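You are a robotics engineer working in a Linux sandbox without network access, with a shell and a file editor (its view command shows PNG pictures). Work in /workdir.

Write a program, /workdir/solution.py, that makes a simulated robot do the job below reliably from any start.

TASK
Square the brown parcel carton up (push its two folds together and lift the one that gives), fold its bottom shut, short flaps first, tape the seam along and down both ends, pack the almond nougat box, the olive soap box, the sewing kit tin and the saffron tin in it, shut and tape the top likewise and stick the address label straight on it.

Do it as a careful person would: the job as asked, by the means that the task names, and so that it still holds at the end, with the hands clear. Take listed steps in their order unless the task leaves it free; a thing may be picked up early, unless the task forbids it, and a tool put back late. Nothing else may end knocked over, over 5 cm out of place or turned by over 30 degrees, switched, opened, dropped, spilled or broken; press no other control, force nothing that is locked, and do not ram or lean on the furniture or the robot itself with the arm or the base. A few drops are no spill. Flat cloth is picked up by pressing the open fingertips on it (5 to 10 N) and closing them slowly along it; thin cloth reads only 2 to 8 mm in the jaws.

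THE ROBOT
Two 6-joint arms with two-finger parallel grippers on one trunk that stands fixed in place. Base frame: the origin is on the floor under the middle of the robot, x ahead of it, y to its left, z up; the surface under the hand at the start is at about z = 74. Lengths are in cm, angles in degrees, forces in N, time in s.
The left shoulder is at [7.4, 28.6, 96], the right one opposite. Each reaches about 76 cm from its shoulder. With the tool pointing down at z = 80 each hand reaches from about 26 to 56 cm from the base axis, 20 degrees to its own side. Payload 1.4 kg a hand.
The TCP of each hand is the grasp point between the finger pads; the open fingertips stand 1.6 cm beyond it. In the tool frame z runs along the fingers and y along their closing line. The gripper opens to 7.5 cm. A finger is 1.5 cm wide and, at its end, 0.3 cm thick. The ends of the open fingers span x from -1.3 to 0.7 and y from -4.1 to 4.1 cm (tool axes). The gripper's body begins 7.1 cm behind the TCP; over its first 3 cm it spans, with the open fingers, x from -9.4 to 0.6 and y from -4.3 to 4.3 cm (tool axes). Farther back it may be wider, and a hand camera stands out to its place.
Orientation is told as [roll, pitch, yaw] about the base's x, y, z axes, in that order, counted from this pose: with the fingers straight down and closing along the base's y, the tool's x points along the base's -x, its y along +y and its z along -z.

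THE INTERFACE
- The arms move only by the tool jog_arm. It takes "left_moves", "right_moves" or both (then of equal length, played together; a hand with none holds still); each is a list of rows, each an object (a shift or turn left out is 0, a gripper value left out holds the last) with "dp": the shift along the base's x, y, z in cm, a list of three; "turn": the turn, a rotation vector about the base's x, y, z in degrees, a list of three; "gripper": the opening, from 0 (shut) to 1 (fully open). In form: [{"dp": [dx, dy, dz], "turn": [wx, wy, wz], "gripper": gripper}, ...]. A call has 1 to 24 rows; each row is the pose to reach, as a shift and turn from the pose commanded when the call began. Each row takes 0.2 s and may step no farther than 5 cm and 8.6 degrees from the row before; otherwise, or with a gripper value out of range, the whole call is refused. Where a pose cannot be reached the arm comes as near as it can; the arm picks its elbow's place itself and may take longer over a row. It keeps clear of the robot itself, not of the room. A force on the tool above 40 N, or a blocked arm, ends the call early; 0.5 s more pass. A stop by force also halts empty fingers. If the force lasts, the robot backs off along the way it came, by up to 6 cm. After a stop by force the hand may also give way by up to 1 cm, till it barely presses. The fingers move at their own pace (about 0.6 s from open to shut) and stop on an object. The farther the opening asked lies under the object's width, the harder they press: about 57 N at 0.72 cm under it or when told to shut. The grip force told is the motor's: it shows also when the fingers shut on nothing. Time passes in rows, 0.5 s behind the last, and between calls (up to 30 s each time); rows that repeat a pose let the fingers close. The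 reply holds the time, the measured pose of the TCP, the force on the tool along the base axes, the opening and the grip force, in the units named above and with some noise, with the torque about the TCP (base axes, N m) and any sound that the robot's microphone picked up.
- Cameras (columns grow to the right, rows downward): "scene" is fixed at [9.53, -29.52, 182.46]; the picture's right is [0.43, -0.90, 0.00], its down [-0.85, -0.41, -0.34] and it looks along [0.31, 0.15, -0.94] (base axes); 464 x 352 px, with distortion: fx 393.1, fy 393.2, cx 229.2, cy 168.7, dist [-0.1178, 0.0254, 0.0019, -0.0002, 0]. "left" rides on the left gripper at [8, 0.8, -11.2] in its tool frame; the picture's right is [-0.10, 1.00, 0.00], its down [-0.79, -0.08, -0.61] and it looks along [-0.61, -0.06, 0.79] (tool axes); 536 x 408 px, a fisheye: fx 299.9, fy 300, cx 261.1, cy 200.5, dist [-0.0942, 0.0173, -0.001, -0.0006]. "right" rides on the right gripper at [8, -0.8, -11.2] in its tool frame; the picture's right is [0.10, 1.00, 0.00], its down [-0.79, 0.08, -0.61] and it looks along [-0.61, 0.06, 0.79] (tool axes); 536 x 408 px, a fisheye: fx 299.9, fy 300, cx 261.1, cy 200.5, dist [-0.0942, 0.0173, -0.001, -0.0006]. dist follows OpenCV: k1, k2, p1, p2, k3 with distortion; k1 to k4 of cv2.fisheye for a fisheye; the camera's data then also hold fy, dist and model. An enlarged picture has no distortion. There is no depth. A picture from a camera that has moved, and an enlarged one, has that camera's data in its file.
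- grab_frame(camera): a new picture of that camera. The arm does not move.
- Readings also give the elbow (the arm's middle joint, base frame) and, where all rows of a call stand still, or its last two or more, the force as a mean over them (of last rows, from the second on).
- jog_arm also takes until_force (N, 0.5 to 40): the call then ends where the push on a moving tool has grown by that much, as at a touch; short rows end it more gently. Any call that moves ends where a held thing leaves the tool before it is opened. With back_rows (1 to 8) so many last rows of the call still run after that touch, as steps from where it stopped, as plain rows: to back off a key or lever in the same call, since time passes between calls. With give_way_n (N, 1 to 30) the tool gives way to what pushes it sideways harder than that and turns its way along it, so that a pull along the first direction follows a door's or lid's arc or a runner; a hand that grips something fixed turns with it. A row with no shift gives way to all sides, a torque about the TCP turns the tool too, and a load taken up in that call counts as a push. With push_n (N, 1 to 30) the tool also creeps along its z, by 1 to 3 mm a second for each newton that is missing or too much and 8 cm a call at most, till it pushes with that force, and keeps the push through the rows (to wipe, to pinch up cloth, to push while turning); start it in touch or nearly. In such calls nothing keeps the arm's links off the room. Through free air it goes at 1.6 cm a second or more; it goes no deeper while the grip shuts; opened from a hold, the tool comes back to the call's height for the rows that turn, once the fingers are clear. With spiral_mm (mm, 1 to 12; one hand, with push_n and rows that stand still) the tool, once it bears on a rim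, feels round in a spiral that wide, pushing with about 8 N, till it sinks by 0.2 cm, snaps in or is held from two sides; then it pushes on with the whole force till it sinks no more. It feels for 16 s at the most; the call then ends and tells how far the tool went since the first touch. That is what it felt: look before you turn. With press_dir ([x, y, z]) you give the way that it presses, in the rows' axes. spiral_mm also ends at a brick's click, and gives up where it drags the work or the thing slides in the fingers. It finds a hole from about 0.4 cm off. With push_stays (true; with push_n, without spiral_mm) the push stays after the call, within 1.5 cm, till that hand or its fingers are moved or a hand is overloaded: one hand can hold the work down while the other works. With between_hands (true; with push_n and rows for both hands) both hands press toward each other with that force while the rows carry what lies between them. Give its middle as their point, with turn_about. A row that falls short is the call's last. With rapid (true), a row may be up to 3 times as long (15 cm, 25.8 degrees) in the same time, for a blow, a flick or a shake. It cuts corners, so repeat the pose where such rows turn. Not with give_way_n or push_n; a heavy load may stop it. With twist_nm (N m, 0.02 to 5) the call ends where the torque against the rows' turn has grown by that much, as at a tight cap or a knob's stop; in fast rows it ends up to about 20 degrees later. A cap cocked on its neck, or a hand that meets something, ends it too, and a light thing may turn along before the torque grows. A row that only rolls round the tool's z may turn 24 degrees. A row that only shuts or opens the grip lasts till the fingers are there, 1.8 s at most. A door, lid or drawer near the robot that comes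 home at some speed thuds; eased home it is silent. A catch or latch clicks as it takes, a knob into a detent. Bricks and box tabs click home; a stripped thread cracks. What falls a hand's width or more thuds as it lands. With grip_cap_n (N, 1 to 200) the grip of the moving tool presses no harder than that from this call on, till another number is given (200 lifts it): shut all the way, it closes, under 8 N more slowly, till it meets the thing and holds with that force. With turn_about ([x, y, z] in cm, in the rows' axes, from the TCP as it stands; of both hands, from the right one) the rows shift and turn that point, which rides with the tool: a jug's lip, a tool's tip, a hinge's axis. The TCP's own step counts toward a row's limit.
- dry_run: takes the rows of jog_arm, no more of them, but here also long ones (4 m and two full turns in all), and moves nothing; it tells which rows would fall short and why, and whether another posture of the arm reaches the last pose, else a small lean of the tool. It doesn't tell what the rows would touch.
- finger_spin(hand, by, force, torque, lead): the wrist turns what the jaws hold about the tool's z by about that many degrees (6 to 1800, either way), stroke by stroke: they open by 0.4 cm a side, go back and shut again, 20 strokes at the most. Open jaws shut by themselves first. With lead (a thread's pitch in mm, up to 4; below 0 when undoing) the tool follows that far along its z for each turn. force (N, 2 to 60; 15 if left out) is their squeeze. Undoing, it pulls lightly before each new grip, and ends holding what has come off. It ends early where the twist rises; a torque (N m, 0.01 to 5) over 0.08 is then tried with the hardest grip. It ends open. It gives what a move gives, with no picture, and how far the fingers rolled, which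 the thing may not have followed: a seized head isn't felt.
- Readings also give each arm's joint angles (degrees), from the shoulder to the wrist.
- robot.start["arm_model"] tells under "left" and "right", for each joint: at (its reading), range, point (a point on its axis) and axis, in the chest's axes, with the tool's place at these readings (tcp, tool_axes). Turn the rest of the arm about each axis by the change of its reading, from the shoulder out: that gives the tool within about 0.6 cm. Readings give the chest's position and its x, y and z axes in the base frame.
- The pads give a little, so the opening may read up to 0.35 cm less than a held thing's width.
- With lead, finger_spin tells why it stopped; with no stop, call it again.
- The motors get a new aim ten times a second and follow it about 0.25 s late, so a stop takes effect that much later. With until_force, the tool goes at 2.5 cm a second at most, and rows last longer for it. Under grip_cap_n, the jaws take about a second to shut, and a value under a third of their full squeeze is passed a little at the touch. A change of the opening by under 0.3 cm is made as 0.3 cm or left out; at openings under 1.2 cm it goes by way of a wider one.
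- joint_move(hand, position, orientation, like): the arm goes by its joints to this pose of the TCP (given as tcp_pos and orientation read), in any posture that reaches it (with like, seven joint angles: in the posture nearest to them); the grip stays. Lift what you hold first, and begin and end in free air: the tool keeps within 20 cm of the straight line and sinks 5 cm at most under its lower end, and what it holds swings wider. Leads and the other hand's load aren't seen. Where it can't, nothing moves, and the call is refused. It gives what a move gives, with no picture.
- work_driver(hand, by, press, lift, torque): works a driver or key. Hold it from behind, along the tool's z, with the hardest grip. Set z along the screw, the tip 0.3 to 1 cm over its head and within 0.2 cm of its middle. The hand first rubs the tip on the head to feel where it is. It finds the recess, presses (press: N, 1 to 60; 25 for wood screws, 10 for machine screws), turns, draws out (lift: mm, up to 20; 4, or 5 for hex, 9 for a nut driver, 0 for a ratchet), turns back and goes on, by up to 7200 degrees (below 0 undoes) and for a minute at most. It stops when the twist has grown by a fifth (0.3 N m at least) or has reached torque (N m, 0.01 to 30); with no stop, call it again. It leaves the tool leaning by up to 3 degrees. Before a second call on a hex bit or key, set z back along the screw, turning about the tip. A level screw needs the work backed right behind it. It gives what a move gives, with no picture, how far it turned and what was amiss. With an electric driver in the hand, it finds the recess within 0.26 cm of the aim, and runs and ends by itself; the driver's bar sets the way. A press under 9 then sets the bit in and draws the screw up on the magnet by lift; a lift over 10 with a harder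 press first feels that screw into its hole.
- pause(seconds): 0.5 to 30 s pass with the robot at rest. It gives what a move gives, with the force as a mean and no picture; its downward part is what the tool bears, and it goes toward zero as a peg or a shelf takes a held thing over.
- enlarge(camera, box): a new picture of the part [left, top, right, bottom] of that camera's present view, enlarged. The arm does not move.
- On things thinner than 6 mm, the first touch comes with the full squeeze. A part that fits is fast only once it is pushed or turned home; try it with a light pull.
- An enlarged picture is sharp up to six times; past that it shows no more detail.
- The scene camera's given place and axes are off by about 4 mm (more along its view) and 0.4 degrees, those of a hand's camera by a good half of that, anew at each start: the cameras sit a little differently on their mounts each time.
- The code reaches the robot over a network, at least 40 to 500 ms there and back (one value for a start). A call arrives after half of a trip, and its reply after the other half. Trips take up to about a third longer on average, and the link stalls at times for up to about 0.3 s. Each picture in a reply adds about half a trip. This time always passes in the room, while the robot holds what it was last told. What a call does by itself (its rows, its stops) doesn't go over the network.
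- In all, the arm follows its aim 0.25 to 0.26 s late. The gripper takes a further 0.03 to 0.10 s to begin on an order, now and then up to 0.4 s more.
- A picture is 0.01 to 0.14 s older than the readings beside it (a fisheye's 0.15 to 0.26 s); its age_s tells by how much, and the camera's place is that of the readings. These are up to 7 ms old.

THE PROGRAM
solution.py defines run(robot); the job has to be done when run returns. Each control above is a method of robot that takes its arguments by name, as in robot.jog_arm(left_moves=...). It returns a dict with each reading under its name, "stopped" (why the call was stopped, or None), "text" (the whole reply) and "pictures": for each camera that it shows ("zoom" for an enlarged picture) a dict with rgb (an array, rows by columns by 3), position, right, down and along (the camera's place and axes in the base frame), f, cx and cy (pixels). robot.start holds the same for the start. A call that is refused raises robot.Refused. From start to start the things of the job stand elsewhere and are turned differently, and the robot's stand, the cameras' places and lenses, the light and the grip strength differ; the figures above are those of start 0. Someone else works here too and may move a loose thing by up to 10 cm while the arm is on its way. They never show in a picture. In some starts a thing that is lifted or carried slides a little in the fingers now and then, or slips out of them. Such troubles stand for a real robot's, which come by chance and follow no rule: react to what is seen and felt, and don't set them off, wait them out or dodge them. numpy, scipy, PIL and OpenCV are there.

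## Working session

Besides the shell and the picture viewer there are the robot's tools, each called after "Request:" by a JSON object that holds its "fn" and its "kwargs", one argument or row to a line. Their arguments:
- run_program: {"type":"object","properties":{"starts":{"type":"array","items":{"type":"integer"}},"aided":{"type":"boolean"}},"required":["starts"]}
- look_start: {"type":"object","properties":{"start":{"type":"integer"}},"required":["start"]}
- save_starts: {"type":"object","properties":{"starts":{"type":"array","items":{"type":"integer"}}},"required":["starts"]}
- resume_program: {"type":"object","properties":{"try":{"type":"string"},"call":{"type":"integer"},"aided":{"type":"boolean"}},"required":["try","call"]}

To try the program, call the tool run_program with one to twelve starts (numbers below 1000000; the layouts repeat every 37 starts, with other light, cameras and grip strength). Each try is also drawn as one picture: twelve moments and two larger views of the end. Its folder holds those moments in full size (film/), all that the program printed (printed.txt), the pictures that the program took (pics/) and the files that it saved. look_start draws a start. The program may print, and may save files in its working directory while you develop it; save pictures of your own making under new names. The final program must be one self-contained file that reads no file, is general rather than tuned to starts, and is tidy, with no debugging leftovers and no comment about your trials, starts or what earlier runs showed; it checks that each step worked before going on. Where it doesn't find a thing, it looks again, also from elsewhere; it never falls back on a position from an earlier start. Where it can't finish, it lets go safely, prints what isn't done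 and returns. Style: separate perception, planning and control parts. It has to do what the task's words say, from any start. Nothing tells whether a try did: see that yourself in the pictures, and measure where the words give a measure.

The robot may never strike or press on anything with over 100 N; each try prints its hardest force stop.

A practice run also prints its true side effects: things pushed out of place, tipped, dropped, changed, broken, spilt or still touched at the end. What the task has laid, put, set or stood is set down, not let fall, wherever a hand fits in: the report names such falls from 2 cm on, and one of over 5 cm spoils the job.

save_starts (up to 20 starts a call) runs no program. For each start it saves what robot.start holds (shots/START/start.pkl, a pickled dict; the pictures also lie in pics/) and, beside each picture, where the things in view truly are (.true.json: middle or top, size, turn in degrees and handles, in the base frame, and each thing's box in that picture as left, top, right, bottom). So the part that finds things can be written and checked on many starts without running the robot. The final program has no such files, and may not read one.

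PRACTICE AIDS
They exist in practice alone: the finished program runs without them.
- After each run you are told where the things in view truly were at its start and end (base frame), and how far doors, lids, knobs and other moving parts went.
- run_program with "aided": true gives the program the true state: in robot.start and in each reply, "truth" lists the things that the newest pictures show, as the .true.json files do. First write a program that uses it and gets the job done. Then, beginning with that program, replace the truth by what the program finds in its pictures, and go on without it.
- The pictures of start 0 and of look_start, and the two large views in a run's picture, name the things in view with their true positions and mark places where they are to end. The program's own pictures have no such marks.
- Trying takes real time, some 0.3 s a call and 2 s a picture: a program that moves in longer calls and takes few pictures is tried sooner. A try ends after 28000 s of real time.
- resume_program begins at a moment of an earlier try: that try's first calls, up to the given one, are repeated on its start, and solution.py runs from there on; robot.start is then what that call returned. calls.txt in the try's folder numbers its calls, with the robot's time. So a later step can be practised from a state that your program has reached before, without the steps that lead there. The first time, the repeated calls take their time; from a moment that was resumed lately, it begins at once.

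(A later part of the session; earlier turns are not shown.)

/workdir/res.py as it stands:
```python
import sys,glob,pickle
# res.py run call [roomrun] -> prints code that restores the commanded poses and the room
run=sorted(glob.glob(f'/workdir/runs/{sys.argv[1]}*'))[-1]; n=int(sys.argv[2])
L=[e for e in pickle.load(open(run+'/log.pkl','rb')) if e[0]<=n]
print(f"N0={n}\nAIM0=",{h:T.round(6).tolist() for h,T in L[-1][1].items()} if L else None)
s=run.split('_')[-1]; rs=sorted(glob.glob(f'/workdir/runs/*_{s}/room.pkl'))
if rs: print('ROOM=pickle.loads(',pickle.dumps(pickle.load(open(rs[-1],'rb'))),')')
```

```bash
cd /workdir; cat prog/d_plan.py; cat prog/b_things.py
```

```text
# ======================================================================================
# Planning: the robot is a set of balls, the room a set of blocks
# ======================================================================================

FINGER_END = np.array([(x, y, 1.6) for x in (-1.3, 0.7) for y in (-0.3, 0.3)])
FINGER = ((1.6, -1.3, 0.2), (0.0, -1.8, 0.6), (-1.5, -2.5, 1.2), (-3.5, -4.5, 1.8), (-5.5, -7.3, 2.4))  # z, x, thickness
HAND_BODY = np.array(
    [(x, y, -8.6, 1.5) for x in (-7.9, -4.4, -0.9) for y in (-2.8, 0, 2.8)]
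    + [(x, y, -7.2, 0.1) for x in (-9.3, -7, -4.4, -2, 0.5) for y in (-4.2, 4.2)]
    + [(-9.3, y, -7.2, 0.1) for y in (-2, 0, 2)]
    + [(-4.4, 0, -12.5, 3.7), (-4.4, 0, -16.6, 3.7), (1, 0, -12, 1.7), (4, 0, -12, 1.5), (8, 0, -11.7, 2.0)])
WRIST_BODY = np.array([(7.4, 0, 6.5, 3.0), (0, 0, 0, 3.7)] + [(9.8, y, z, 0.5) for y in (-2.4, 2.4) for z in (6.5, 9)])
UPPER_ARM_BODY = np.array([(0, 0, z, 4.2) for z in (0, 7, 14, 20, 26.4)])
FOREARM_BODY = np.array([(x, 0, 6, 3.7) for x in (3, 7, 11, 15, 20, 24.5)])
ELBOW_GUARD = np.array([(3, 0, 5.3, 7.2), (11, 0, 5, 4.6)])  # the robot keeps its other arm this far off


def finger_balls(opening, tips):
    return np.array([(x, side * (opening / 2 + thick), z, 0.1) for z, back, thick in FINGER[0 if tips else 2:]
                     for x in (0.6, back / 2, back) for side in (-1, 1)])


class Body:
    """One arm with its hand at some opening, and whatever it holds (balls in the tool frame)."""

    def __init__(self, hand, opening=0.0, held=None, tips=True):
        self.hand = hand
        self.tool = np.vstack([finger_balls(opening, tips), HAND_BODY] + ([] if held is None else [held]))

    def at_joints(self, q):
        _, shoulder, elbow, pitch, _, tcp = arm_frames(self.hand, q)
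        return np.vstack([placed(tcp, self.tool), placed(pitch, WRIST_BODY), placed(elbow, FOREARM_BODY),
                          placed(shoulder, UPPER_ARM_BODY), placed(elbow, ELBOW_GUARD)])

    def at(self, T):
        return self.at_joints(joints_for(self.hand, T)[0])

    def room(self, q, obstacles):
        """How much room the arm has in this posture: to the blocks, to the other arm and to its own shoulder."""
        balls = self.at_joints(q)
        solid = balls[:-len(ELBOW_GUARD)]
        return min(obstacles.gap(solid), math.inf if obstacles.balls is None else arms_gap(balls, obstacles.balls),
                   arms_gap(solid[:len(self.tool)], solid[-len(UPPER_ARM_BODY):]) - 0.5 if q[2] > 110 else math.inf)


def limbs(hand, T, opening):
    """The parts of an arm, each as balls whose hull covers it in a picture."""
    _, shoulder, elbow, pitch, _, _ = arm_frames(hand, joints_for(hand, T)[0])
    fingers = finger_balls(opening, True)
    return ([placed(T, part) for part in (fingers[::2], fingers[1::2], HAND_BODY[:-4], HAND_BODY[-5:-3], HAND_BODY[-3:])]
            + [placed(pitch, WRIST_BODY), placed(elbow, FOREARM_BODY), placed(shoulder, UPPER_ARM_BODY)])


TRUNK = [np.array([(x, y, 84, 0) for x in (-10, 15.5) for y in (-48, 48)]), np.array([(-8, 0, 86, 4), (-8, 0, 150, 4)])]


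class Obstacles:
    """Blocks, and the balls of the other arm, to keep clear of."""

    def __init__(self, blocks, balls=None):
        self.middles = np.array([T[:3, 3] for T, _ in blocks])
        self.axes = np.array([T[:3, :3] for T, _ in blocks])
        self.halves = np.array([half for _, half in blocks])
        self.balls = balls

    def gap(self, balls):
        d = np.abs((balls[None, :, :3] - self.middles[:, None]) @ self.axes) - self.halves[:, None]
        return (np.linalg.norm(np.maximum(d, 0), axis=2) + np.minimum(d.max(axis=2), 0) - balls[:, 3]).min()


def arms_gap(A, B):
    return (cdist(A[:, :3], B[:, :3]) - A[:, 3:] - B[:, 3]).min() - 1.0


def margin(body, stroke, enough=-99.0):
    """The least room (cm) that a stroke of (pose, obstacles) leaves to them and to the arm's limits."""
    solved = [joints_for(body.hand, T) for T, _ in stroke]
    least = min(spare for _, spare in solved) / 4
    for (q, _), (_, obstacles) in zip(solved, stroke):
        if least < enough:
            break
        least = min(least, body.room(q, obstacles))
    return least


def best_of(body, options, stroke, ample=1.5):
    """Of (cost, choice) options the choice whose stroke leaves most room for the least cost, and that room."""
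    score, found = -99.0, (None, -99.0)
    for cost, choice in sorted(options, key=lambda option: option[0]):
        if ample - cost <= score:
            break
        room = margin(body, stroke(choice), score + cost)
        if min(room, ample) - cost > score:
            score, found = min(room, ample) - cost, (choice, room)
    return found


def touching(point, R, push):
    """TCP pose with the foremost corner of the shut fingertips, along push, at this point."""
    ahead = FINGER_END @ (R.T @ np.asarray(push, float))
    weight = np.exp(6 * (ahead - ahead.max()) / np.linalg.norm(push))
    return pose(np.asarray(point, float) - R @ (weight @ FINGER_END / weight.sum()), R)


def tip_at(point, R):
    return pose(np.asarray(point, float) - R @ FINGER_END.mean(axis=0), R)


def pushing(hand, point, R, push, force):
    """Command that has the shut fingertips push along push with this force at this point."""
    return pressing(hand, touching(point, R, push), force * unit(push), point)


def joint_line(qa, qb, every):
    n = max(1, math.ceil(np.abs((qb - qa) * vec(1.6, 1.5, 1.2, 1, 1, 0.8)).max() / every))
    return [qa + (qb - qa) * k / n for k in range(1, n + 1)]


def rest_pose(hand):
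    """Folded up, where the arm hides little of the table."""
    return pose((24, 29, 108), down(0, 30)) if hand == "left" else pose((18, -50, 106), down(-55, 30))


def plan_rest(room, hand, eye):
    """Where an arm hides least of the work from a camera at this place."""
    sights = np.array([(x, y, z) for x in range(26, 63, 6) for y in range(-48, 53, 5) for z in (TABLE, TABLE + 15)])
    worth = np.where(np.hypot(sights[:, 0] - 42, sights[:, 1] - 2) < 21, 1.0, 0.15 * (sights[:, 2] == TABLE))
    lines = (sights - eye) / np.linalg.norm(sights - eye, axis=1, keepdims=True)
    body, obstacles, side = Body(hand, 7.5), Obstacles(room.blocks()), -MIRROR[hand]

    def cost(T):
        (q, spare), balls = joints_for(hand, T), body.at(T)[:-len(ELBOW_GUARD)]
        offsets = balls[:, :3] - eye
        hidden = ((offsets ** 2).sum(axis=1) - (lines @ offsets.T) ** 2 < (balls[:, 3] + 1.5) ** 2).any(axis=1)
        cramped = spare < 10 or body.room(q, obstacles) < 3.5 or side * T[1, 3] < 22
        return worth @ hidden + np.abs(q - usual).sum() / 40 + 1000 * cramped

    usual = joints_for(hand, rest_pose(hand))[0]
    return min([rest_pose(hand)] + [pose(vec(*ARM_FOOT[hand][:2], z) + radius * heading(side * turn), down(side * turn, lean))
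                                    for turn in range(-20, 126, 18) for radius in (18, 26, 36, 46)
                                    for z in (98, 106, 120, 134) for lean in (0, 30, 70)], key=cost)


def within_reach(hand, T, spare=0.5):
    """A pose near this one, rather turned than shifted, that keeps the joints this far within their limits."""
    if reach(hand, T) > 0.6 * spare:
        return T
    nears = [T]
    for _ in range(8):
        q = joints_for(hand, pose(T[:3, 3], nears[-1][:3, :3]))[0]
        nears.append(arm_frames(hand, np.clip(q, JOINT_LOW + spare, JOINT_HIGH - spare))[-1])
    return min(nears[1:], key=lambda near: np.dot(apart(near, T), (1, 0.12)))


def route(body, A, B, obstacles):
    """Joint way points from A to B through free air, and the room by which the way falls short."""
    hand = body.hand
    poses = [A, B]
    for T in (A, B):
        back = T @ pose((0, 0, -7))
        poses += [within_reach(hand, each, 5) for each in (back, shifted(back, 10 * EZ), *(shifted(T, up * EZ) for up in (6, 13, 22)))]
    side = -MIRROR[hand]
    poses += [rest_pose(hand)] + [pose((x, side * y, z), down(side * (y - 30), lean))
                                  for x, y, z, lean in ((36, 28, 100, 10), (38, 26, 112, 55), (42, 8, 112, 55))]
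    solved = [joints_for(hand, T) for T in poses]
    nodes = [np.clip(q, JOINT_LOW, JOINT_HIGH) for k, (q, spare) in enumerate(solved) if k < 2 or spare > 1]
    ends = [(T[:3, 3], body.room(q, obstacles)) for T, q in zip((A, B), nodes)]

    def lack(qa, qb):
        worst = 0.0
        for q in joint_line(qa, qb, 4.0):
            tcp = arm_frames(hand, q)[-1][:3, 3]
            wanted = min([3.5] + [gap - 0.4 + 0.12 * np.linalg.norm(tcp - p) for p, gap in ends])
            worst = max(worst, wanted - body.room(q, obstacles))
        return worst

    lacks = {}
    costs = np.array([[np.abs(qa - qb).max() + 0.3 * np.abs(qa - qb).sum() + 5 for qb in nodes] for qa in nodes])
    while True:
        before = dijkstra(costs, indices=0, return_predecessors=True)[1]
        way = [1]
        while way[0] != 0:
            way.insert(0, before[way[0]])
        edges = list(zip(way, way[1:]))
        unknown = [edge for edge in edges if edge not in lacks]
        if not unknown:
            return [nodes[k] for k in way], max(lacks[edge] for edge in edges)
        for i, j in unknown:
            lacks[i, j] = lacks[j, i] = lack(nodes[i], nodes[j])
            costs[i, j] = costs[j, i] = costs[i, j] + 400 * lacks[i, j] + 1000 * (lacks[i, j] > 1)


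# ======================================================================================
# The things of the job. A block is a (frame, half sizes) pair, a ball (x, y, z, radius)
# ======================================================================================

def block(T, size):
    return T, np.asarray(size, float) / 2


def span(low, high):
    return block(pose((vec(*low) + vec(*high)) / 2), vec(*high) - vec(*low))


def placed(T, balls):
    return np.column_stack([apply(T, balls[:, :3]), balls[:, 3]])


def corner_balls(T, half):
    return placed(T, np.array(list(itertools.product(*zip(-half, half), [0]))))


def level(x, y, z, yaw):
    return pose((x, y, z), rot(EZ, yaw))


LONG, SHORT, WALL, FLAP, CARD, FLAT = 24.35, 17.35, 10.1, 8.5, 0.35, 41.2
TOP, END = WALL / 2 + CARD, (LONG + CARD) / 2
SIDES = {"left": (EY, LONG), "right": (-EY, LONG), "far": (EX, SHORT), "near": (-EX, SHORT)}


class Carton:
    """The squared carton. Its frame lies amid the walls, y along the long ones, z along the tube.

    place is (x, y, yaw, tilt): at tilt 0 it lies with its +z end to the robot, at 90 it stands.
    upper and lower hold how far the flaps at its +z and -z ends are folded in (90: shut),
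    skew by how much the tube falls short of square."""

    def __init__(self, place, upper=0.0, lower=0.0, skew=0.0):
        self.place, self.lower, self.skew = vec(*place), lower, skew
        self.upper = dict(upper) if isinstance(upper, dict) else dict.fromkeys(SIDES, upper)
        x, y, self.yaw, tilt = self.place
        height = (SHORT + CARD) / 2 * cosd(tilt) + (TOP if lower else WALL / 2 + FLAP) * sind(tilt)
        self.T = pose((x, y, TABLE + height), rot(EZ, self.yaw) @ rot(EY, tilt - 90))

    def moved(self, place):
        return Carton(place, self.upper, self.lower, self.skew)

    def folded(self, **angles):
        return Carton(self.place, {**self.upper, **angles}, self.lower, self.skew)

    def shut(self):
        return Carton(self.place, 90, self.lower)

    def outward(self, side):
        return self.T[:3, :3] @ SIDES[side][0]

    def flap_frame(self, side, angle, end=1):
        """Frame on a flap's crease: z along the flap, x out of its outer face."""
        out, across = SIDES[side]
        x, z = out * cosd(angle) + end * EZ * sind(angle), end * EZ * cosd(angle) - out * sind(angle)
        axes, shear = np.column_stack([x, np.cross(z, x), z]), rot(EZ, -self.skew)
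        if side in ("near", "far"):
            return self.T @ pose(shear @ out * across / 2 + end * EZ * TOP, axes)
        return self.T @ pose(out * across / 2 + end * EZ * WALL / 2, shear @ axes)

    def blocks(self, without=()):
        found = []
        for side, (out, across) in SIDES.items():
            width = LONG + SHORT - across
            found.append(block(self.flap_frame(side, 0) @ pose((0, 0, -WALL / 2)), (CARD, width, WALL)))
            flaps = [self.flap_frame(side, self.lower, -1)] + [self.flap_frame(side, self.upper[side])] * (side not in without)
            found += [block(frame @ pose((0, 0, FLAP / 2)), (CARD, width, FLAP)) for frame in flaps]
        return found


# The tape gun's frame has x from the handle to the roller and z along the roller.
ROLLER, ROLLER_RADIUS, ROLL, HANDLE = vec(14.1, -5.1, 0), 1.25, vec(3.7, 0.9, 0), vec(-9.0, -1.7, 0)
GUN_WEIGHT, GUN_MIDDLE, GUN_HEIGHT, HANDLE_WIDTH = 4.0, vec(2, 0, 0), 5.8, 2.2
GUN_BODY = np.array([(x, -1.7, 0, 1.6) for x in (-11, -8, -5)] + [(-14.2, -1.7, 0, 2.2), (9.5, -4, 0, 2.9)]
                    + [(3.7 + 3.4 * cosd(a), 0.9 + 3.4 * sind(a), z, 2.0) for a in range(0, 360, 45) for z in (-0.9, 0.9)])


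def gun_blocks(gun):
    return [block(gun @ pose(middle), size) for middle, size in
            ((HANDLE, (13, 3, 3)), (ROLL, (11, 11, GUN_HEIGHT)), ((12, -3.5, 0), (7, 6, GUN_HEIGHT)))]


# A good's frame lies in its middle, y along its length.
NOUGAT, SOAP, SEWING, SAFFRON = "almond nougat box", "olive soap box", "sewing kit tin", "saffron tin"
GOODS = {NOUGAT: (5.0, 12.5, 2.6), SOAP: (5.4, 8.5, 3.4), SEWING: (5.6, 9.2, 2.4), SAFFRON: (4.6, 6.6, 2.4)}

# The label's frame lies in its middle, x along its length away from the end that overhangs the feeder.
LABEL, FEEDER_HEIGHT = vec(11.4, 7.6), 7.5


def feeder_blocks(label):
    return [block(label @ pose((2.7, 0, -FEEDER_HEIGHT / 2 - 0.1)), (11.8, 12, FEEDER_HEIGHT))]


LEAFLET_LEAN = 32.0


def leaflet_blocks(foot, end):
    """The leaflets that lean back behind the work, from the left end of their foot on to the right."""
    return [block(pose((foot, end - 50, TABLE), rot(EY, LEAFLET_LEAN)) @ pose((5, 0, 15.5)), (10, 100, 31.5))]


TRUNK_FRONT = 17.0


class Room:
    """What is known to stand around: lists of blocks by name, the poses of loose things, and the carton."""

    def __init__(self):
        self.things = {"table": [span((17, -120, 60), (120, 80, TABLE))],
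                       "trunk": [span((-20, -52, 60), (TRUNK_FRONT, 52, 86)), span((-20, -5, 60), (0.7, 5, 170))],
                       "wall": [span((-40, 42, 60), (120, 90, 170))]}
        self.poses, self.carton, self.near_edge, self.gun_home = {}, None, 17.0, None

    def put(self, name, T):
        self.poses[name] = T
        self.things[name] = ([block(T, GOODS[name])] if name in GOODS else gun_blocks(T) if name == "gun" else
                             feeder_blocks(T) if name == "label" else [block(T, (WALL + 2 * FLAP, FLAT, 2))])

    def take(self, name):
        self.things.pop(name, None)
        return self.poses[name]

    def blocks(self, without=()):
        found = [b for name, blocks in self.things.items() if name not in without for b in blocks]
        if self.carton is not None and "carton" not in without:
            found += self.carton.blocks(without)
        return found
```

```bash
cd /workdir; sed -n '/^def plan_carry/,/^def /p;/^def plan_gun_hold/,/^def /p;/^def at_handle/,/^def /p;/^def plan_gun_shift/,/^def /p' prog/d_strokes.py; grep -n "SWING_HOLD\|UPRIGHT_GRIP" prog/d_strokes.py; grep -n "^def \|^class " prog/c_see.py
```

```text
def plan_carry(room, cartons):
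    """The hand that holds the far flap, and its poses before, at and after these placings of the carton."""
    obstacles = [around(room, carton) for carton in cartons]
    tilts = [carton.place[3] for carton in cartons]

    def poses(grip, first, last):
        tips = [max(first + tilts[0] - tilt, 0) + last * max(tilt / 30 - 2, 0) for tilt in tilts]
        return ([flap_hold(cartons[0], *grip, tips[0], 6.5)] + [flap_hold(c, *grip, tip) for c, tip in zip(cartons, tips)]
                + [flap_hold(cartons[-1], *grip, last, 6.0)])

    options = [(abs(slant) / 150 + abs(along) / 12 + first / 150 - last / 40, ((slant, along, flip), first, last))
               for slant in range(-60, 61, 10) for along in (0, 3, -3) for flip in (1, -1)
               for first in ((12, 24, 36) if tilts[0] < 45 else (0,)) for last in (0, -12)]
    choice, _ = best_of(Body("right", 6.0), options,
                        lambda choice: list(zip(poses(*choice), [obstacles[0], *obstacles, obstacles[-1]])), 1.4)
    return poses(*choice)


def end_hold(hand, R, middle, yaw, force, out=0.0):
def at_handle(point, yaw, lean=0.0, force=0.0):
    """Command for the left hand at the gun's handle, leaning at least this far and bearing this force."""
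    return pressing("left", pose(point, reaching("left", point - EZ, yaw, 0, lean)), force * EZ)


def at_gun(gun, along, lean, up=0.0):
def plan_gun_hold(room, along):
    """Poses above and at the handle of the lying gun, this far along it, and the opening."""
    obstacles = Obstacles(room.blocks(("gun", "table")))

    def poses(lean):
        return [at_gun(room.poses["gun"], along, lean, up) for up in (7, 0)]

    options = [(lean / 25, lean) for lean in (0, 8, 16)]
    return *poses(best_of(Body("left", 5.5), options, lambda lean: [(T, obstacles) for T in poses(lean)], 1.0)[0]), 5.5


# Stations of the roller: (along, drop below the top, face, the gun's tilt, force, distance off the surface)
FIRST_WALL, ON_TOP, LAST_WALL = -90, 0, 90
OVER_FIRST, ABOVE_FIRST = (-END - 1, 0, ON_TOP, -5, 0, 7), (-END, -3, FIRST_WALL, -40, 0, 2.5)
BEFORE_FIRST, ON_FIRST = (-END, 5.5, FIRST_WALL, -41, 0, 2.5), (-END, 5.5, FIRST_WALL, -44, 5)
UP_FIRST_WALL = [(-END, 0.5, FIRST_WALL, -43, 5), (-END, -1, FIRST_WALL, -42, 4.5), (-END, -2.8, FIRST_WALL, -38, 3)]
ONTO_TOP, MIDWAY = (1.8 - END, 0, ON_TOP, -33), (-3, 0, ON_TOP, -22, 6)
SECOND_HALF = [(3, 0, ON_TOP, 5, 6), (9, 0, ON_TOP, 36, 6), (END + 0.1, 0, ON_TOP, 44, 5)]
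OFF_TOP = [(END + 0.6, 0, ON_TOP, 44, 0, 0.5), (END, -1.5, LAST_WALL, 41, 0, 2)]
BEFORE_LAST, WITHDRAWN = (END, 2.0, LAST_WALL, 41, 0, 2), (-8, 0, ON_TOP, -8, 0, 7)
DOWN_LAST_WALL = [(END, 2.0, LAST_WALL, 47, 0, 0.3)] + [(END, drop, LAST_WALL, 47, 5) for drop in (2.0, 1.0, 5.5)]
CUT = [(END, 5, LAST_WALL, 26, 4), (END, 4, LAST_WALL, 28, 0, 2.5), (END, -9, LAST_WALL, 15, 0, 2.5)]
FIRST_LEG = [OVER_FIRST, BEFORE_FIRST, ON_FIRST, UP_FIRST_WALL[-1], (*ONTO_TOP, 6), MIDWAY]
LAST_LEG = [MIDWAY, *SECOND_HALF, OFF_TOP[-1], BEFORE_LAST, *DOWN_LAST_WALL[::3], CUT[-1]]


def seam_station(carton, along, drop, face, tilt, force=0.0, off=0.0):
def plan_gun_shift(room):
    """A short shift of the gun toward the feeder, if that gives the carton room which it lacks; else None."""
    gun = room.poses["gun"]
    shift = np.clip(Obstacles(room.things["label"]).gap(placed(gun, GUN_BODY)) - 1.5, 0, 2.5) * EY

    def spare():
        return min(min(Workplace(room, lower).spares(work_spot(room, lower))) for lower in (0, 90))

    before = spare()
    if before > 0.9:
        return None
    room.put("gun", shifted(gun, shift))
    after = spare()
    room.put("gun", gun)
    return shift if after > before + 0.25 else None


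# --------------------------------------------------------------------------------------
# Packing: two stacks, which leave the right short flap room to be folded well over
# --------------------------------------------------------------------------------------

# Where the hand lets go in the carton (across, along, above the floor, lean), and how far off its middle it may hold the good
SLOTS = {NOUGAT: (-4.0, 1.7, 0, 16), SOAP: (3.8, 1.7, 0, 16), SEWING: (-3.8, 1.9, 2.6, 15), SAFFRON: (3.7, 1.7, 3.4, 15)}
HOLDS = {NOUGAT: (0, -1, -2, -3), SOAP: (0, 1, -1, -2), SEWING: (0, -1, -2), SAFFRON: (0, -1)}


def good_grip(good, size, along, lean, turn=0.0, tilt=0.0):
287:UPRIGHT_GRIP = pose((-9.6, -1.3, 0.2), rot(EY, -6))
288:SWING_HOLD = -10.5  # held here, the handle's end clears the gripper as the gun swings
397:        self.fetching = Body("left", 5.5).at(at_gun(room.poses["gun"], SWING_HOLD, 5))[:-len(ELBOW_GUARD)]
398:        self.taping, self.arm = Obstacles(room.blocks(("carton", "flat", "gun"))), gun_arm(UPRIGHT_GRIP)
407:            yield margin(self.arm, [(seam_station(carton, *station)[0] @ UPRIGHT_GRIP, self.taping)]) - 0.5
408:            yield reach("left", rolling(carton, UPRIGHT_GRIP, *station)) / 3
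411:        sweep, holding = gun_sweep(carton, UPRIGHT_GRIP, LAST_LEG[2:-1]), (edge_hold(carton, *hold) for hold in FLAT_HOLDS)
7:class Camera:
72:def tint(rgb):
84:def grey_of(camera):
96:class Plan:
171:def climb(score, values, steps, rounds):
187:def home_in(score, spreads, rounds=16, count=90):
198:def locate(plan, shape, values, turns, evidence, cost):
209:def plan_around(camera, parts, z, cell, spare=3.0):
223:def rectangle(width, length, z=0.0):
227:def box_faces(width, length, height):
232:def prism(outline, low, high):
236:def disc(middle, radius):
254:def thing_evidence(plan, name):
266:def seek_thing(camera, name, near, reach, cost=0.0):
277:def fit_thing(camera, name, near, focus=None):
293:def lightness(camera, name, T):
302:def spot_thing(camera, name, near, reach, cost=0.0, doubt=0.0):
312:def find_clutter(camera, known):
322:def steepest(plan, axis, width):
332:def find_bounds(camera, beside):
351:def outline_marks(camera, flat, reach):
375:def misses(marks, camera):
382:def best_fit(errors, spreads, values):
392:def nudge(values):
396:def calibrate_scene(camera, flat):
406:def anchored(hand, values):
412:def calibrate_arms(views, flat):
443:def carton_faces(values, tilt, lower):
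455:def card_evidence(plan):
461:def find_carton(camera, carton, loose=()):
490:def tape_on(camera, frame, length, pieces):
513:def find_gun(camera, tool, grip, spreads, height=None):
536:def find_held_label(camera, near):
```

```bash
cd /workdir; sed -n '/^class Look/,/^def find_clutter/p' prog/c_see.py | head -190
```

```text
(no output)
```

```bash
cd /workdir; sed -n 96,311p prog/c_see.py; sed -n 503,535p prog/c_see.py; sed -n 283,302p prog/d_strokes.py
```

```text
class Plan:
    """A picture redrawn as a map of a plane, and read as colours and edges. Hidden parts count for nothing.

    The map reaches so far to each side of the frame's origin; its rows run along x, its columns along y."""

    def __init__(self, camera, frame, half, cell):
        self.into, self.cell, self.low = inv(frame), cell, -np.broadcast_to(half, 2)
        self.eye = camera.T[:3, 3]
        grid = np.meshgrid(*(np.arange(low, -low, cell) for low in self.low), [0], indexing="ij")
        self.points = apply(frame, np.concatenate(grid, -1))
        uv = camera.project(self.points).astype(np.float32)
        pixels = np.linalg.norm(np.diff(camera.project(apply(frame, cell * np.array([EX, 0 * EX, EY]))), axis=0), axis=1).min()
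        source = cv2.GaussianBlur(camera.rgb.astype(np.float32), (0, 0), np.clip(0.4 * pixels, 0.6, 3))
        rgb = cv2.remap(source, uv, None, cv2.INTER_LINEAR, borderMode=cv2.BORDER_REPLICATE)
        self.seen = cv2.remap(1 - camera.hidden, uv, None, cv2.INTER_NEAREST) > 0
        self.light = rgb.mean(axis=-1)
        self.tints = tints = tint(rgb) - camera.grey
        self.sure = (self.seen * np.clip((self.light - 8) / 18, 0, 1)).astype(np.float32)
        nearness = np.float32([-40 * np.min([((tints - shade) ** 2).sum(axis=-1) for shade in shades], axis=0)
                               for shades in PALETTE.values()])
        shares = np.exp(nearness - nearness.max(axis=0))
        self.colours = dict(zip(PALETTE, shares / shares.sum(axis=0)))
        layers = np.dstack([np.log(self.light + 12), tints * self.sure[..., None]])
        self.edges = [((np.tanh(np.linalg.norm(np.diff(layers, axis=axis), axis=-1) / 0.07) - 0.35) * seen).astype(np.float32)
                      for axis, seen in enumerate((self.seen[1:], self.seen[:, 1:]))]

    def evidence(self, **worth):
        """For each cell, how well it suits a thing to which colours are worth so much; others are worth -1."""
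        return self.sure * sum(worth.get(name, -1.0) * share for name, share in self.colours.items())

    def cells(self, points):
        eye = apply(self.into, self.eye)
        rays = apply(self.into, points) - eye
        return (eye[:2] + rays[..., :2] / np.maximum(-rays[..., 2:] / eye[2], 0.05) - self.low) / self.cell

    def draw(self, parts, layers=0):
        """A map of the numbers, from 1 on, of these convex parts. Within a layer, nearer and higher ones lie on top."""
        drawn, middles = np.zeros(self.light.shape, np.uint8), parts.mean(axis=1)
        corners = np.round(16 * self.cells(parts)[..., ::-1]).astype(np.int32)
        for k in np.argsort(100 * layers + (self.into[2, 2] > 0.999) * middles[:, 2] - np.linalg.norm(middles - self.eye, axis=1)):
            cv2.fillConvexPoly(drawn, cv2.convexHull(corners[k]), int(k) + 1, shift=4)
        return drawn

    def score(self, parts, evidence, sharpness, layers=0):
        """The evidence (square cm) that these parts cover, and so much more for each cm of edge that they meet."""
        drawn = self.draw(parts, layers)
        area = sum(cv2.sumElems(cv2.copyTo(each, (drawn == k + 1 if len(evidence) > 1 else drawn > 0).view(np.uint8)))[0]
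                   for k, each in enumerate(evidence)) * self.cell ** 2
        borders = (drawn[1:] != drawn[:-1], drawn[:, 1:] != drawn[:, :-1]) if sharpness else ()
        return area + sharpness * self.cell * sum(float(edges[border].sum()) for edges, border in zip(self.edges, borders))

    def best_shift(self, parts, evidence, cost):
        """The shift of these parts that best sets evidence off from its surroundings, at this cost a cm, and its score."""
        inside, rim = (self.draw(parts) > 0).astype(np.uint8), max(2, round(1.2 / self.cell))
        around = cv2.dilate(inside, np.ones((3, 3)), iterations=rim)
        left, top, width, height = cv2.boundingRect(around)
        if not width:
            return np.zeros(2), -np.inf
        stamp = (1.6 * inside - 0.6 * around)[top:top + height, left:left + width] * self.cell ** 2
        scores = cv2.filter2D(evidence - 0.5 * ~self.seen + 0.5, -1, stamp, anchor=(width // 2, height // 2),
                              borderType=cv2.BORDER_CONSTANT)
        shifts = (self.points - self.points[top + height // 2, left + width // 2])[..., :2]
        scores = scores - cost * np.linalg.norm(shifts, axis=-1)
        best = np.unravel_index(np.argmax(scores), scores.shape)
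        return shifts[best], scores[best]

    def match(self, parts, evidence, layers=0, first=None):
        """How much of these parts, or of the first few, is in sight, and how well that much stands out (1: fully)."""
        drawn = self.draw(parts, layers)
        inside = ((drawn > 0) & (drawn <= (first or len(parts)))).astype(np.uint8)
        rim = cv2.dilate(inside, np.ones((3, 3)), iterations=round(1.2 / self.cell)) - inside
        inner, outer = (np.vdot(evidence, mask) / max(np.vdot(self.sure, mask), 1) for mask in (inside, rim))
        return np.vdot(self.sure, inside) / max(inside.sum(), 1), (inner - outer) / 2


def climb(score, values, steps, rounds):
    """The values near these that score best. The steps, tried singly and in pairs, are halved in each round."""
    values, best = vec(*values), score(vec(*values))
    single = [move for move in np.diag(vec(*steps)) if move.any()]
    pairs = [a + sign * b for a, b in itertools.combinations(single[:4], 2) for sign in (1, -1)]
    for scale in 0.5 ** np.arange(rounds):
        for sweep in range(8):
            before = best
            for move, sign in itertools.product(single + pairs, (scale, -scale)):
                while (trial := score(values + sign * move)) > best:
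                    values, best = values + sign * move, trial
            if best == before:
                break
    return values


def home_in(score, spreads, rounds=16, count=90):
    """The values that score best, found by drawing ever closer swarms of them, at first this widely around zero."""
    dice, middle, root = np.random.default_rng(0), np.zeros(len(spreads)), np.diag(spreads)
    for _ in range(rounds):
        swarm = middle + dice.standard_normal((count, len(middle))) @ root.T
        best = swarm[np.argsort([-score(values) for values in swarm])[:count // 6]]
        root = np.linalg.cholesky(0.35 * root @ root.T + 0.65 * (best - middle).T @ (best - middle) / len(best))
        middle = best.mean(axis=0)
    return middle


def locate(plan, shape, values, turns, evidence, cost):
    """The values (x, y, yaw, ...) anywhere on a level map at which a shape stands out best."""
    found = []
    for turn in turns:
        turned = values + np.eye(len(values))[2] * turn
        shift, score = plan.best_shift(shape(turned), evidence, cost)
        turned[:2] += shift
        found.append((score - cost * abs(turn) / 8, turned))
    return max(found, key=lambda each: each[0])[1]


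def plan_around(camera, parts, z, cell, spare=3.0):
    """A level map at height z that just holds these parts."""
    points = camera.T[:3, 3] + (rays := parts.reshape(-1, 3) - camera.T[:3, 3]) * (z - camera.T[2, 3]) / np.minimum(rays[:, 2:], -1)
    low, high = points[:, :2].min(axis=0), points[:, :2].max(axis=0)
    return Plan(camera, pose((*(low + high) / 2, z)), np.minimum((high - low) / 2 + spare, 45), cell)


# --------------------------------------------------------------------------------------
# Things on the table
# --------------------------------------------------------------------------------------

CORNERS = np.array([(-1.0, -1), (-1, 1), (1, 1), (1, -1)])


def rectangle(width, length, z=0.0):
    return np.column_stack([CORNERS * (width / 2, length / 2), np.full(4, z)])


def box_faces(width, length, height):
    top, bottom = rectangle(width, length, height / 2), rectangle(width, length, -height / 2)
    return np.array([top] + [(top[k - 1], top[k], bottom[k], bottom[k - 1]) for k in range(4)])


def prism(outline, low, high):
    return np.resize([(x, y, z) for x, y, *_ in outline for z in (low, high)], (48, 3))


def disc(middle, radius):
    return [middle + radius * heading(angle) for angle in range(0, 360, 15)]


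GUN_PARTS = np.array([prism(HANDLE + rectangle(12.8, HANDLE_WIDTH), -1.5, 1.5), prism(disc(ROLL, 5.4), -2.4, 2.4)])
CARD_COLOURS = dict(card=1.0, orange=0.0, yellow=0.7, grey=-0.6)

# A thing's parts, the height of its middle, what the colours are worth to it, its farthest turn and its least contrast
Look = collections.namedtuple("Look", "parts height colours turn contrast")
LOOKS = {"flat": Look(rectangle(WALL + 2 * FLAP, FLAT, 0.6)[None], 0.0, CARD_COLOURS, 48, 0.5),
         "gun": Look(GUN_PARTS, GUN_HEIGHT / 2, dict(red=1.5, orange=1.0, yellow=0.0, card=-0.5), 48, 0.55),
         "handle": Look(GUN_PARTS[:1], GUN_HEIGHT / 2, dict(red=1.0), 48, 0.5),
         "label": Look(rectangle(*LABEL)[None], FEEDER_HEIGHT, dict(grey=1.0, blue=0.0), 48, 0.15),
         "stuck": Look(rectangle(*LABEL)[None], 2 * TOP, dict(grey=1.0, blue=0.5), 180, 0.45),
         **{name: Look(box_faces(*GOODS[name]), GOODS[name][2] / 2, {"grey": 0.1, "card": -0.5, "orange": -0.5, colour: 1.5}, 180, 0.3)
            for name, colour in ((NOUGAT, "yellow"), (SOAP, "green"), (SEWING, "blue"), (SAFFRON, "red"))}}


def thing_evidence(plan, name):
    """The label is white on a dark feeder, and the goods are printed in bright colours."""
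    evidence = plan.evidence(**LOOKS[name].colours)
    if name not in (*GOODS, "label"):
        return evidence
    bare = plan.seen & (plan.colours["table"] > 0.7)
    bright = np.log((plan.light + 1) / (np.percentile(plan.light[bare], 35) if bare.sum() > 30 else 80))
    if name == "label":
        return plan.seen * np.minimum(evidence + 1 - plan.sure, np.clip(4 * bright, -1, 1)).astype(np.float32)
    return (evidence * np.where(evidence > 0, np.clip(2.5 * bright + 1.6, 0, 1), 1)).astype(np.float32)


def seek_thing(camera, name, near, reach, cost=0.0):
    """The likeliest pose of a thing within this reach (along x, along y) of a pose."""
    parts, height, _, turned, _ = LOOKS[name]
    plan = Plan(camera, pose((*near[:2, 3], TABLE + max(height, 0.6))), vec(*reach) + np.abs(parts).max(), 0.6 if name == "flat" else 0.3)
    yaw = yaw_of(near[:3, 0])
    turns = [turn for turn in range(-90, 91, 6) if abs(wrap(yaw + turn)) <= turned]
    x, y, yaw = locate(plan, lambda v: apply(level(*v[:2], TABLE + height, v[2]), parts), vec(*near[:2, 3], yaw), turns,
                       thing_evidence(plan, name), cost)
    return level(x, y, TABLE + height, yaw)


def fit_thing(camera, name, near, focus=None):
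    """The exact pose of a thing that lies near this one, the share of it in sight, and how well that stands out.

    With a focus, a point of the thing, only the part around that point counts."""
    parts, pivot = apply(near, LOOKS[name].parts), near[:3, 3] if focus is None else apply(near, focus)
    top, cell = parts[..., 2].max(), 0.16 if name in ("flat", "gun") else 0.08
    plan = plan_around(camera, parts, top, cell) if focus is None else Plan(camera, pose((*pivot[:2], top)), 6, 0.08)
    evidence = thing_evidence(plan, name)

    def motion(values):
        return shifted(turn_about(pivot, EZ, values[2]), (*values[:2], 0))

    moved = motion(climb(lambda values: plan.score(apply(motion(values), parts), [evidence], 0.25), (0, 0, 0), (0.6, 0.6, 3), 4))
    return moved @ near, *plan.match(apply(moved, parts), evidence)


def lightness(camera, name, T):
    """How light a good's top is against the table around it."""
    width, length, height = GOODS[name]
    plan = Plan(camera, T @ pose((0, 0, height / 2)), (width / 2 + 3, length / 2 + 3), 0.2)
    top = plan.seen & (plan.draw(apply(T, [rectangle(width - 1, length - 1, height / 2)])) > 0)
    bare = plan.seen & (plan.colours["table"] > 0.7)
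    return np.median(plan.light[top]) / (np.median(plan.light[bare]) + 1) if top.any() and bare.any() else 1.0


def spot_thing(camera, name, near, reach, cost=0.0, doubt=0.0):
    """The pose of a thing, if the camera shows it well within this reach of a pose. It is turned no farther than need be.

    Away from that pose it has to stand out better, by doubt."""
    T, share, contrast = fit_thing(camera, name, seek_thing(camera, name, near, reach, cost))
    T = T @ level(0, 0, 0, 180 * (name in GOODS and T[:3, 0] @ near[:3, 0] < 0))
    least = LOOKS[name].contrast + doubt * np.greater(apart(near, T), (2, 10)).any()
    return None if share < 0.45 or contrast < least or (name == SEWING and lightness(camera, name, T) < 0.72) else T


# --------------------------------------------------------------------------------------

RED_PART, TAPE_PART = dict(red=1.5, orange=-0.5), dict(orange=1.5, yellow=0.5, card=-0.4, red=-0.5)
STEEL_PART = dict(table=0.0, grey=0.0, card=0.0, blue=0.0, green=0.0, orange=-0.5)
HELD_GUN = np.array([*GUN_PARTS, prism([(8.5, 3.3), (13.0, -5.7)], -2.4, 2.4), prism(disc(ROLLER, ROLLER_RADIUS), -2.4, 2.4),
                     prism(disc(ROLL, 3.7), 2.4, 2.5), prism(disc(ROLL, 3.7), -2.5, -2.4),
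                     prism([(-3.7, -3.2), (-3.7, 2.2), (6.3, 2.2), (14.8, -4.4), (13.8, -5.6)], -2.9, -2.6)])
HELD_COLOURS = (RED_PART, TAPE_PART, TAPE_PART, dict(TAPE_PART, grey=-0.3), RED_PART, RED_PART, STEEL_PART)


def find_gun(camera, tool, grip, spreads, height=None):
    """The pose of the gun in the tool, the share of it in sight, and how well that stands out.

    The grip may be off by these spreads (shifts and turns in the tool's axes); the roller's height may be known."""
    gun = tool @ inv(grip)
    middle, half, cell = (apply(gun, HANDLE), (13, 6), 0.09) if camera.fisheye else (gun[:3, 3], (22, 16), 0.18)
    toward = camera.T[:3, 3] - middle
    plan = Plan(camera, pose(middle, tool_axes(toward, np.cross(toward, gun[:3, 0]))), half, cell)
    evidence = [plan.evidence(**colours) for colours in HELD_COLOURS]
    side = apply(inv(gun), camera.T[:3, 3])[2]
    layers = vec(0, 0, 0, 0, *np.where((side > 2.5, side < -2.5, side < -2.9), (1, 1, 2), -1))

    def moved(values):
        return tool @ nudge(values) @ inv(grip)

    def score(values):
        off = 0.0 if height is None else (apply(moved(values), ROLLER)[2] - height) / 0.3
        return plan.score(apply(moved(values), HELD_GUN), evidence, 0.3, layers) - 2.8 * cell * (np.sum((values / spreads) ** 2) + off ** 2)

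    gun = moved(home_in(score, 1.5 * spreads))
    return gun, *plan.match(apply(gun, HELD_GUN), plan.evidence(red=1.0, orange=1.0, card=-0.5), layers, len(GUN_PARTS))


# --------------------------------------------------------------------------------------
# Taping. The tape runs along the carton's -y: up the first wall, over the top, down the last wall
# --------------------------------------------------------------------------------------

UPRIGHT_GRIP = pose((-9.6, -1.3, 0.2), rot(EY, -6))
SWING_HOLD = -10.5  # held here, the handle's end clears the gripper as the gun swings


def at_handle(point, yaw, lean=0.0, force=0.0):
    """Command for the left hand at the gun's handle, leaning at least this far and bearing this force."""
    return pressing("left", pose(point, reaching("left", point - EZ, yaw, 0, lean)), force * EZ)


def at_gun(gun, along, lean, up=0.0):
    return at_handle(apply(gun, (along, HANDLE[1], up)), yaw_of(gun[:3, 0]), lean)


def plan_gun_hold(room, along):
    """Poses above and at the handle of the lying gun, this far along it, and the opening."""
    obstacles = Obstacles(room.blocks(("gun", "table")))
```

```bash
cd /workdir; cat tools/res.py; cat tools/dv.py | head -70; cat dev/log.py | head -120; ls runs/149*/ | head -30; cat tools/keep.sh
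```

```text
import sys,glob,pickle,zlib,base64
# res.py run_start step -> code that resumes there
run=sorted(glob.glob(f'/workdir/runs/{sys.argv[1]}'+('' if 'start' in sys.argv[1] else '*')))[-1]; S=pickle.load(open(run+'/snaps.pkl','rb'))[int(sys.argv[2])]
print('import pickle,zlib,base64\nRESUME=pickle.loads(zlib.decompress(base64.b64decode(%r)))'%base64.b64encode(zlib.compress(pickle.dumps(S))))
print(run.split('/')[-1],'call',S['n'],file=sys.stderr)
# recorded views
exec(open('/workdir/tools/lib.py').read())
from PIL import Image
_FILES={}
def cam_of(folder,n,name):
    if folder not in _FILES:
        N=[int(l.split()[0]) for l in open(folder+'/calls.txt') if l.split()[3] in ('grab_frame','enlarge')]
        F=sorted((f[:-4] for f in glob.glob(folder+'/pics/*.png') if '/000_' not in f),key=lambda f:int(f.split('/')[-1].split('_')[0]))
        assert len(N)==len(F),(folder,len(N),len(F)); _FILES[folder]=dict(zip(N,F))
    f=_FILES[folder][n]; assert f.endswith(name)
    d=json.load(open(f+'.json')); d['rgb']=np.array(Image.open(f+'.png').convert('RGB')); return Camera(d)
def views(tag=None,pat='*'):
    for folder in sorted(glob.glob(f'/workdir/data/{pat}')):
        for v in pickle.load(open(folder+'/views.pkl','rb')):
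            if tag is None or v['tag']==tag:
                v['folder']=folder; v['run']=folder.split('/')[-1]; v['start']=int(folder.split('start')[-1]); yield v
def cams(v): return {name:cam_of(v['folder'],n,name) for n,name in v['pics']}
def montage(ims,cols,w,path='/workdir/v/m.png'):
    h=int(w*ims[0].shape[0]/ims[0].shape[1]); W=Image.new('RGB',(w*cols,h*((len(ims)+cols-1)//cols)))
    for k,im in enumerate(ims): W.paste(Image.fromarray(np.clip(im,0,255).astype(np.uint8)).convert('RGB').resize((w,h),Image.LANCZOS),(w*(k%cols),h*(k//cols)))
    W.save(path)
def room_of(s):
    r=Room(); r.things,r.poses,r.near_edge=dict(s['things']),dict(s['poses']),s['near_edge']; r.gun_home=s.get('gun_home')
    r.carton=None if s['carton'] is None else Carton(*s['carton']); return r
src=open('/workdir/dev/log.py').read()
exec(src[src.index('def true_carton'):src.index('def rollrep')])
def scatter(d,title,xr=(-1.2,2),yr=(-1.6,1.2),S=360):
    im=np.full((S,S,3),255,np.uint8); px=lambda x,y:(int((x-xr[0])/(xr[1]-xr[0])*S),int(S-(y-yr[0])/(yr[1]-yr[0])*S))
    for g in np.arange(-3,3,0.5):
        c=(0,0,0) if g==0 else (210,210,210); cv2.line(im,px(g,-9),px(g,9),c); cv2.line(im,px(-9,g),px(9,g),c)
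    col=cv2.applyColorMap((np.clip((d[:,2]+2)/3,0,1)*255).astype(np.uint8)[None],cv2.COLORMAP_JET)[0][:,::-1]
    for p,c in zip(d,col): cv2.circle(im,px(p[0],p[1]),1,c.tolist(),-1)
    cv2.putText(im,title,(5,18),0,0.6,(0,0,0),1); cv2.rectangle(im,(0,0),(S-1,S-1),(0,0,0)); return im
_G={}
def prep(v,name,hide=True):
    C=cams(v); cam=C[name]; key=(v['run'],'scene' if name=='zoom' else name)
    if key not in _G:
        first=next(w for w in views(None,v['run']) if any(n==key[1] for _,n in w['pics'])); _G[key]=grey_of(cams(first)[key[1]])
    cam.grey=_G[key]
    if hide:
        for h in HANDS: cam.hide(limbs(h,v['at'][h],v['opening'][h])[:3 if h==name else 9])
        cam.hide(TRUNK)
    return cam
def overlay(cam,faces,col=(0,255,255),im=None):
    im=(255*(cam.rgb/255.)**0.7*(1-0.5*cam.hidden[...,None])).astype(np.uint8) if im is None else im
    for f in faces:
        P=np.vstack([np.linspace(a,b,8) for a,b in zip(f,np.roll(f,-1,0))]); cv2.polylines(im,[cv2.convexHull(np.round(cam.project(P)*16).astype(np.int32))],True,col,1,cv2.LINE_AA,4)
    return im
def label(im,s): cv2.putText(im,s,(4,22),0,0.7,(255,255,0),2); return im
def rect(T,sx,sy,z=0): return apply(T,np.c_[CORNERS*(sx/2,sy/2),np.full(4,z)])
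def eye(v,k=-1,hide=True):
    """k-th picture of a record made by the real Eyes, prepared as they did"""
    n,name=v['pics'][k]; cam=cam_of(v['folder'],n,name); key='scene' if name=='zoom' else name
    tp=f"/workdir/runs/{v['run']}/trace.pkl"
    if os.path.exists(tp):
        if tp not in _G: _G[tp]=pickle.load(open(tp,'rb'))
        e=[e for e in _G[tp] if e['n']<=n]
        if e and n!=v['n']: v=dict(v,at=e[-1]['at'],opening=e[-1]['opening'])
    b=v['before']; G=b['greys']; cam.grey=G[key] if key in G else grey_of(cam)
    BIAS.update(b.get('bias',dict.fromkeys(HANDS,UNBIASED)))
    if 'mounts' in b: cam.T=b['mounts'][key]@cam.T if key=='scene' else v['at'][key]@inv(as_read(key,v['at'][key]))@cam.T@b['mounts'][key]
    elif key=='scene': cam.T[:3,3]+=b['offset']
    if hide:
        cam.hide(TRUNK)
        for h in HANDS: cam.hide(limbs(h,v['at'][h],v['opening'][h])[:3 if h==name else None])
    return cam


# ---- development only: logging, truth, resuming ----
import pickle, traceback, time as _time
np.set_printoptions(suppress=True, linewidth=200, precision=2)
_LOG = open('log.txt', 'w')
def log(*a):
    print(*a, file=_LOG, flush=True)
def room_state(r):
    c = r.carton
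    return dict(things=dict(r.things), poses=dict(r.poses), gun_home=r.gun_home, near_edge=r.near_edge, carton=None if c is None else (c.place.copy(), dict(c.upper), c.lower, c.skew))
def set_room(r, s):
    r.things, r.poses, r.near_edge = dict(s['things']), dict(s['poses']), s['near_edge']
    r.gun_home = s.get('gun_home')
    r.carton = None if s['carton'] is None else Carton(*s['carton'])
def phase():
    st = [f.name for f in traceback.extract_stack()]
    return '/'.join([f for f in st if f not in ('<module>', 'call', 'play', 'move', 'grip', '<lambda>', 'run', '__init__', 'phase', '_run_module_as_main', 'outer', 'rep_carton', '<listcomp>', '_run_code')][-2:])
_Arms = Arms
class Arms(_Arms):
    def __init__(self, robot, room):
        super().__init__(robot, room)
        self.n = 0; self.views = []; self.pics = []; self.trace = []
        self.T = {}; self.merge()
    def merge(self):
        self.T.update(self.truth())
    def call(self, name, **k):
        r = super().call(name, **k); self.n += 1
        if r.get('pictures'): self.pics.append((self.n, list(r['pictures'])[0]))
        if r.get('heard') and r['heard'].replace('rip', '').strip(', '): log('  HEARD', self.n, phase(), r['heard'])
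        if r.get('stopped'): log('  STOP', self.n, phase(), r['stopped'][:110])
        for key in r:
            if 'out of reach' in key: log('  SHORT', self.n, phase(), key[:5], r[key][:110])
        return r
    def play(self, rows, grip=None, **o):
        s = super().play(rows, grip, **o)
        self.trace.append(dict(n=self.n, phase=phase(), t=self.state['time_s'], aim=dict(self.aim), at={h: self.at(h) for h in HANDS}, F={h: self.force(h) for h in HANDS},
                               opening={h: self.opening(h) for h in HANDS}, heard=list(self.heard), room=room_state(self.room), held=dict(self.held), weight=dict(self.weight)))
        return s
    def truth(self):
        return {t["name"].replace("brown parcel carton ", ""): t for t in self.state.get("truth", [])}
    def record(self, tag, **ctx):
        self.views.append(dict(tag=tag, n=self.n, pics=self.pics, truth=self.truth(), at={h: self.at(h) for h in HANDS}, opening={h: self.opening(h) for h in HANDS}, room=room_state(self.room), **ctx))
        self.pics = []
    def dump(self):
        pickle.dump(self.views, open('views.pkl', 'wb')); pickle.dump(self.trace, open('trace.pkl', 'wb'))
_route = route
def route(body, A, B, obstacles):
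    nodes, lack = _route(body, A, B, obstacles)
    if lack > 1.0: log('  route lacks', body.hand, phase(), round(lack, 1), len(nodes))
    return nodes, lack

def true_carton(T, old):
    """(place, corner, upper angles, lower angles) from the truth."""
    walls = [t for k, t in T.items() if k.endswith('wall')]
    F = [(k, vec(*t['pivot']), vec(*t['axis']), t['now']) for k, t in T.items() if k.endswith('flap')]
    if not F: return old.place, 90, {}, {}, -1, 0
    if walls: ax = vec(*walls[0]['axis'])
    else: ax = old.T[:3, 2]
    tilt = math.degrees(math.asin(min(1, abs(ax[2]))))
    model = Carton((*old.place[:3], 90 if tilt > 45 else 0), old.upper, old.lower)
    for it in range(3):
        pairs = []
        for k, p, a, now in F:
            short = k.split()[0] in ('left', 'right')
            c = [(np.linalg.norm(model.flap_frame(s, 0, e)[:3, 3] - p), s, e) for s in (('left', 'right') if short else ('near', 'far')) for e in (1, -1)]
            _, s, e = min(c); pairs.append((s, e, p, a, now))
        if tilt > 45: dy = np.mean([wrap(yaw_of(a) - yaw_of(model.flap_frame(s, 0, e)[:3, 1]), 180) for s, e, p, a, now in pairs])
        else: dy = wrap(yaw_of(ax) - model.yaw, 180)
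        model = model.moved(model.place + (0, 0, dy, 0))
        d = np.mean([p - model.flap_frame(s, 0, e)[:3, 3] for s, e, p, a, now in pairs], axis=0)
        model = model.moved(model.place + (d[0], d[1], 0, 0))
    w = (T.get('left wall') or T.get('right wall') or {}).get('now', 90)
    if tilt < 45 and 'inside' in T and not old.lower:
        c = T['inside']; p = np.r_[c['top'][:2], 0] + 4.5 * heading(model.yaw) - 8.6 * cosd(w) * heading(model.yaw + 90)
        if np.linalg.norm(p[:2] - model.place[:2]) < 3: model = model.moved((*p[:2], model.yaw, 0))
    return model.place, w, {s: round(now) for s, e, p, a, now in pairs if e == 1}, {s: round(now) for s, e, p, a, now in pairs if e == -1}, round(tilt), round(d[2], 1)
def true_gun(T, Y):
    t = T['red tape gun']; c = vec(*t['centre']); m = vec(*t['handles'][0]); d = c - m
    n = unit(np.cross(d, Y)); X = rot(n, -math.degrees(math.atan2(1.7, 9.4))) @ unit(d)
    return pose(c, np.column_stack([X, np.cross(n, X), n]))
def true_pose(T, name):
    if name == 'flat':
        c = T['inside']; yaw = c['yaw'] + 90
        return level(*(np.r_[c['top'][:2], 74] + 4.5 * heading(yaw) - 8.5 * heading(yaw + 90)), wrap(yaw, 180))
    t = T[{'gun': 'red tape gun', 'label': 'address label'}.get(name, name)]
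    return level(*t['centre'], t['yaw'] + 90 * (name == 'label'))
def rollrep(a, tag, grip=None):
    a.look('scene'); T = a.truth(); s = ''; a.pics.pop()
    tc = true_carton(T, a.room.carton); C = a.room.carton if tc is None else a.room.carton.moved(tc[0])
    if 'red tape gun' in T:
        G = inv(C.T) @ true_gun(T, a.at('left')[:3, 1]); r = apply(G, ROLLER)
        s = f's {-r[1]:.1f} n {r[0]:.1f} z {r[2] - TOP:.1f} g {math.degrees(math.asin(G[1, 0])):.0f} side {math.degrees(math.asin(G[0, 0])):.0f}'
    if grip is not None:
        G = inv(a.room.carton.T) @ a.at('left') @ inv(grip); r = apply(G, ROLLER)
        s += f' | read s {-r[1]:.1f} n {r[0]:.1f} z {r[2] - TOP:.1f} g {math.degrees(math.asin(G[1, 0])):.0f} side {math.degrees(math.asin(G[0, 0])):.0f}'
    log(f'  [{a.n}]', tag, s, '| box', None if tc is None else np.round(tc[0] - a.room.carton.place, 1)[:3], None if tc is None else [tc[2].get(k) for k in ('near', 'far')], *a.heard)
if globals().get('ROLLREP', False):
    _roll = Taping.roll
    def roll(self, stations, **o):
        r = _roll(self, stations, **o); rollrep(self.arms, str(tuple(round(float(v), 1) for v in stations[-1])), self.grip); return r
    Taping.roll = roll

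CAL = []; _cal = calibrate_arms
def calibrate_arms(views, flat):
    r = _cal(views, flat); CAL.append((len(r[-1]), round(float(np.median(r[-1])), 2))); return r
def r1(v): return np.round(np.asarray(v, float), 1).tolist()
def off_true(a, name, T):
    try: t = true_pose(a.truth(), name)
    except KeyError: return 'no truth'
    return f'err {r1((T - t)[:3, 3])} {wrap(yaw_of(T[:3, 0]) - yaw_of(t[:3, 0]), 360 if name == "gun" else 180):.0f}'
def watch(method, report):
    inner = getattr(Eyes, method)
    def outer(self, *args, **k):
        a = self.arms; before = dict(room=room_state(a.room), mounts=dict(self.mounts), bias=dict(BIAS), greys=dict(self.greys)); t0 = _time.process_time(); result = 'RAISED'
        try:
            result = inner(self, *args, **k); return result
        finally:
            keep = [x for x in args if not isinstance(x, Camera)]
            a.record(method, args=keep, result=None if isinstance(result, Camera) else result, before=before, phase=phase())
runs/149_start14/:
calls.txt
film
film.png
log.txt
pics
printed.txt
snaps.pkl
solution.py
trace.pkl
views.pkl

runs/149_start17/:
calls.txt
film
film.png
log.txt
pics
printed.txt
snaps.pkl
solution.py
trace.pkl
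views.pkl

runs/149_start18/:
calls.txt
film
film.png
log.txt
pics
#!/bin/bash
# keep.sh run : copy pictures and records to data/
cd /workdir; for d in runs/$1_start*; do n=data/$(basename $d); mkdir -p $n; cp -r $d/pics $d/views.pkl $d/calls.txt $n/; done
```

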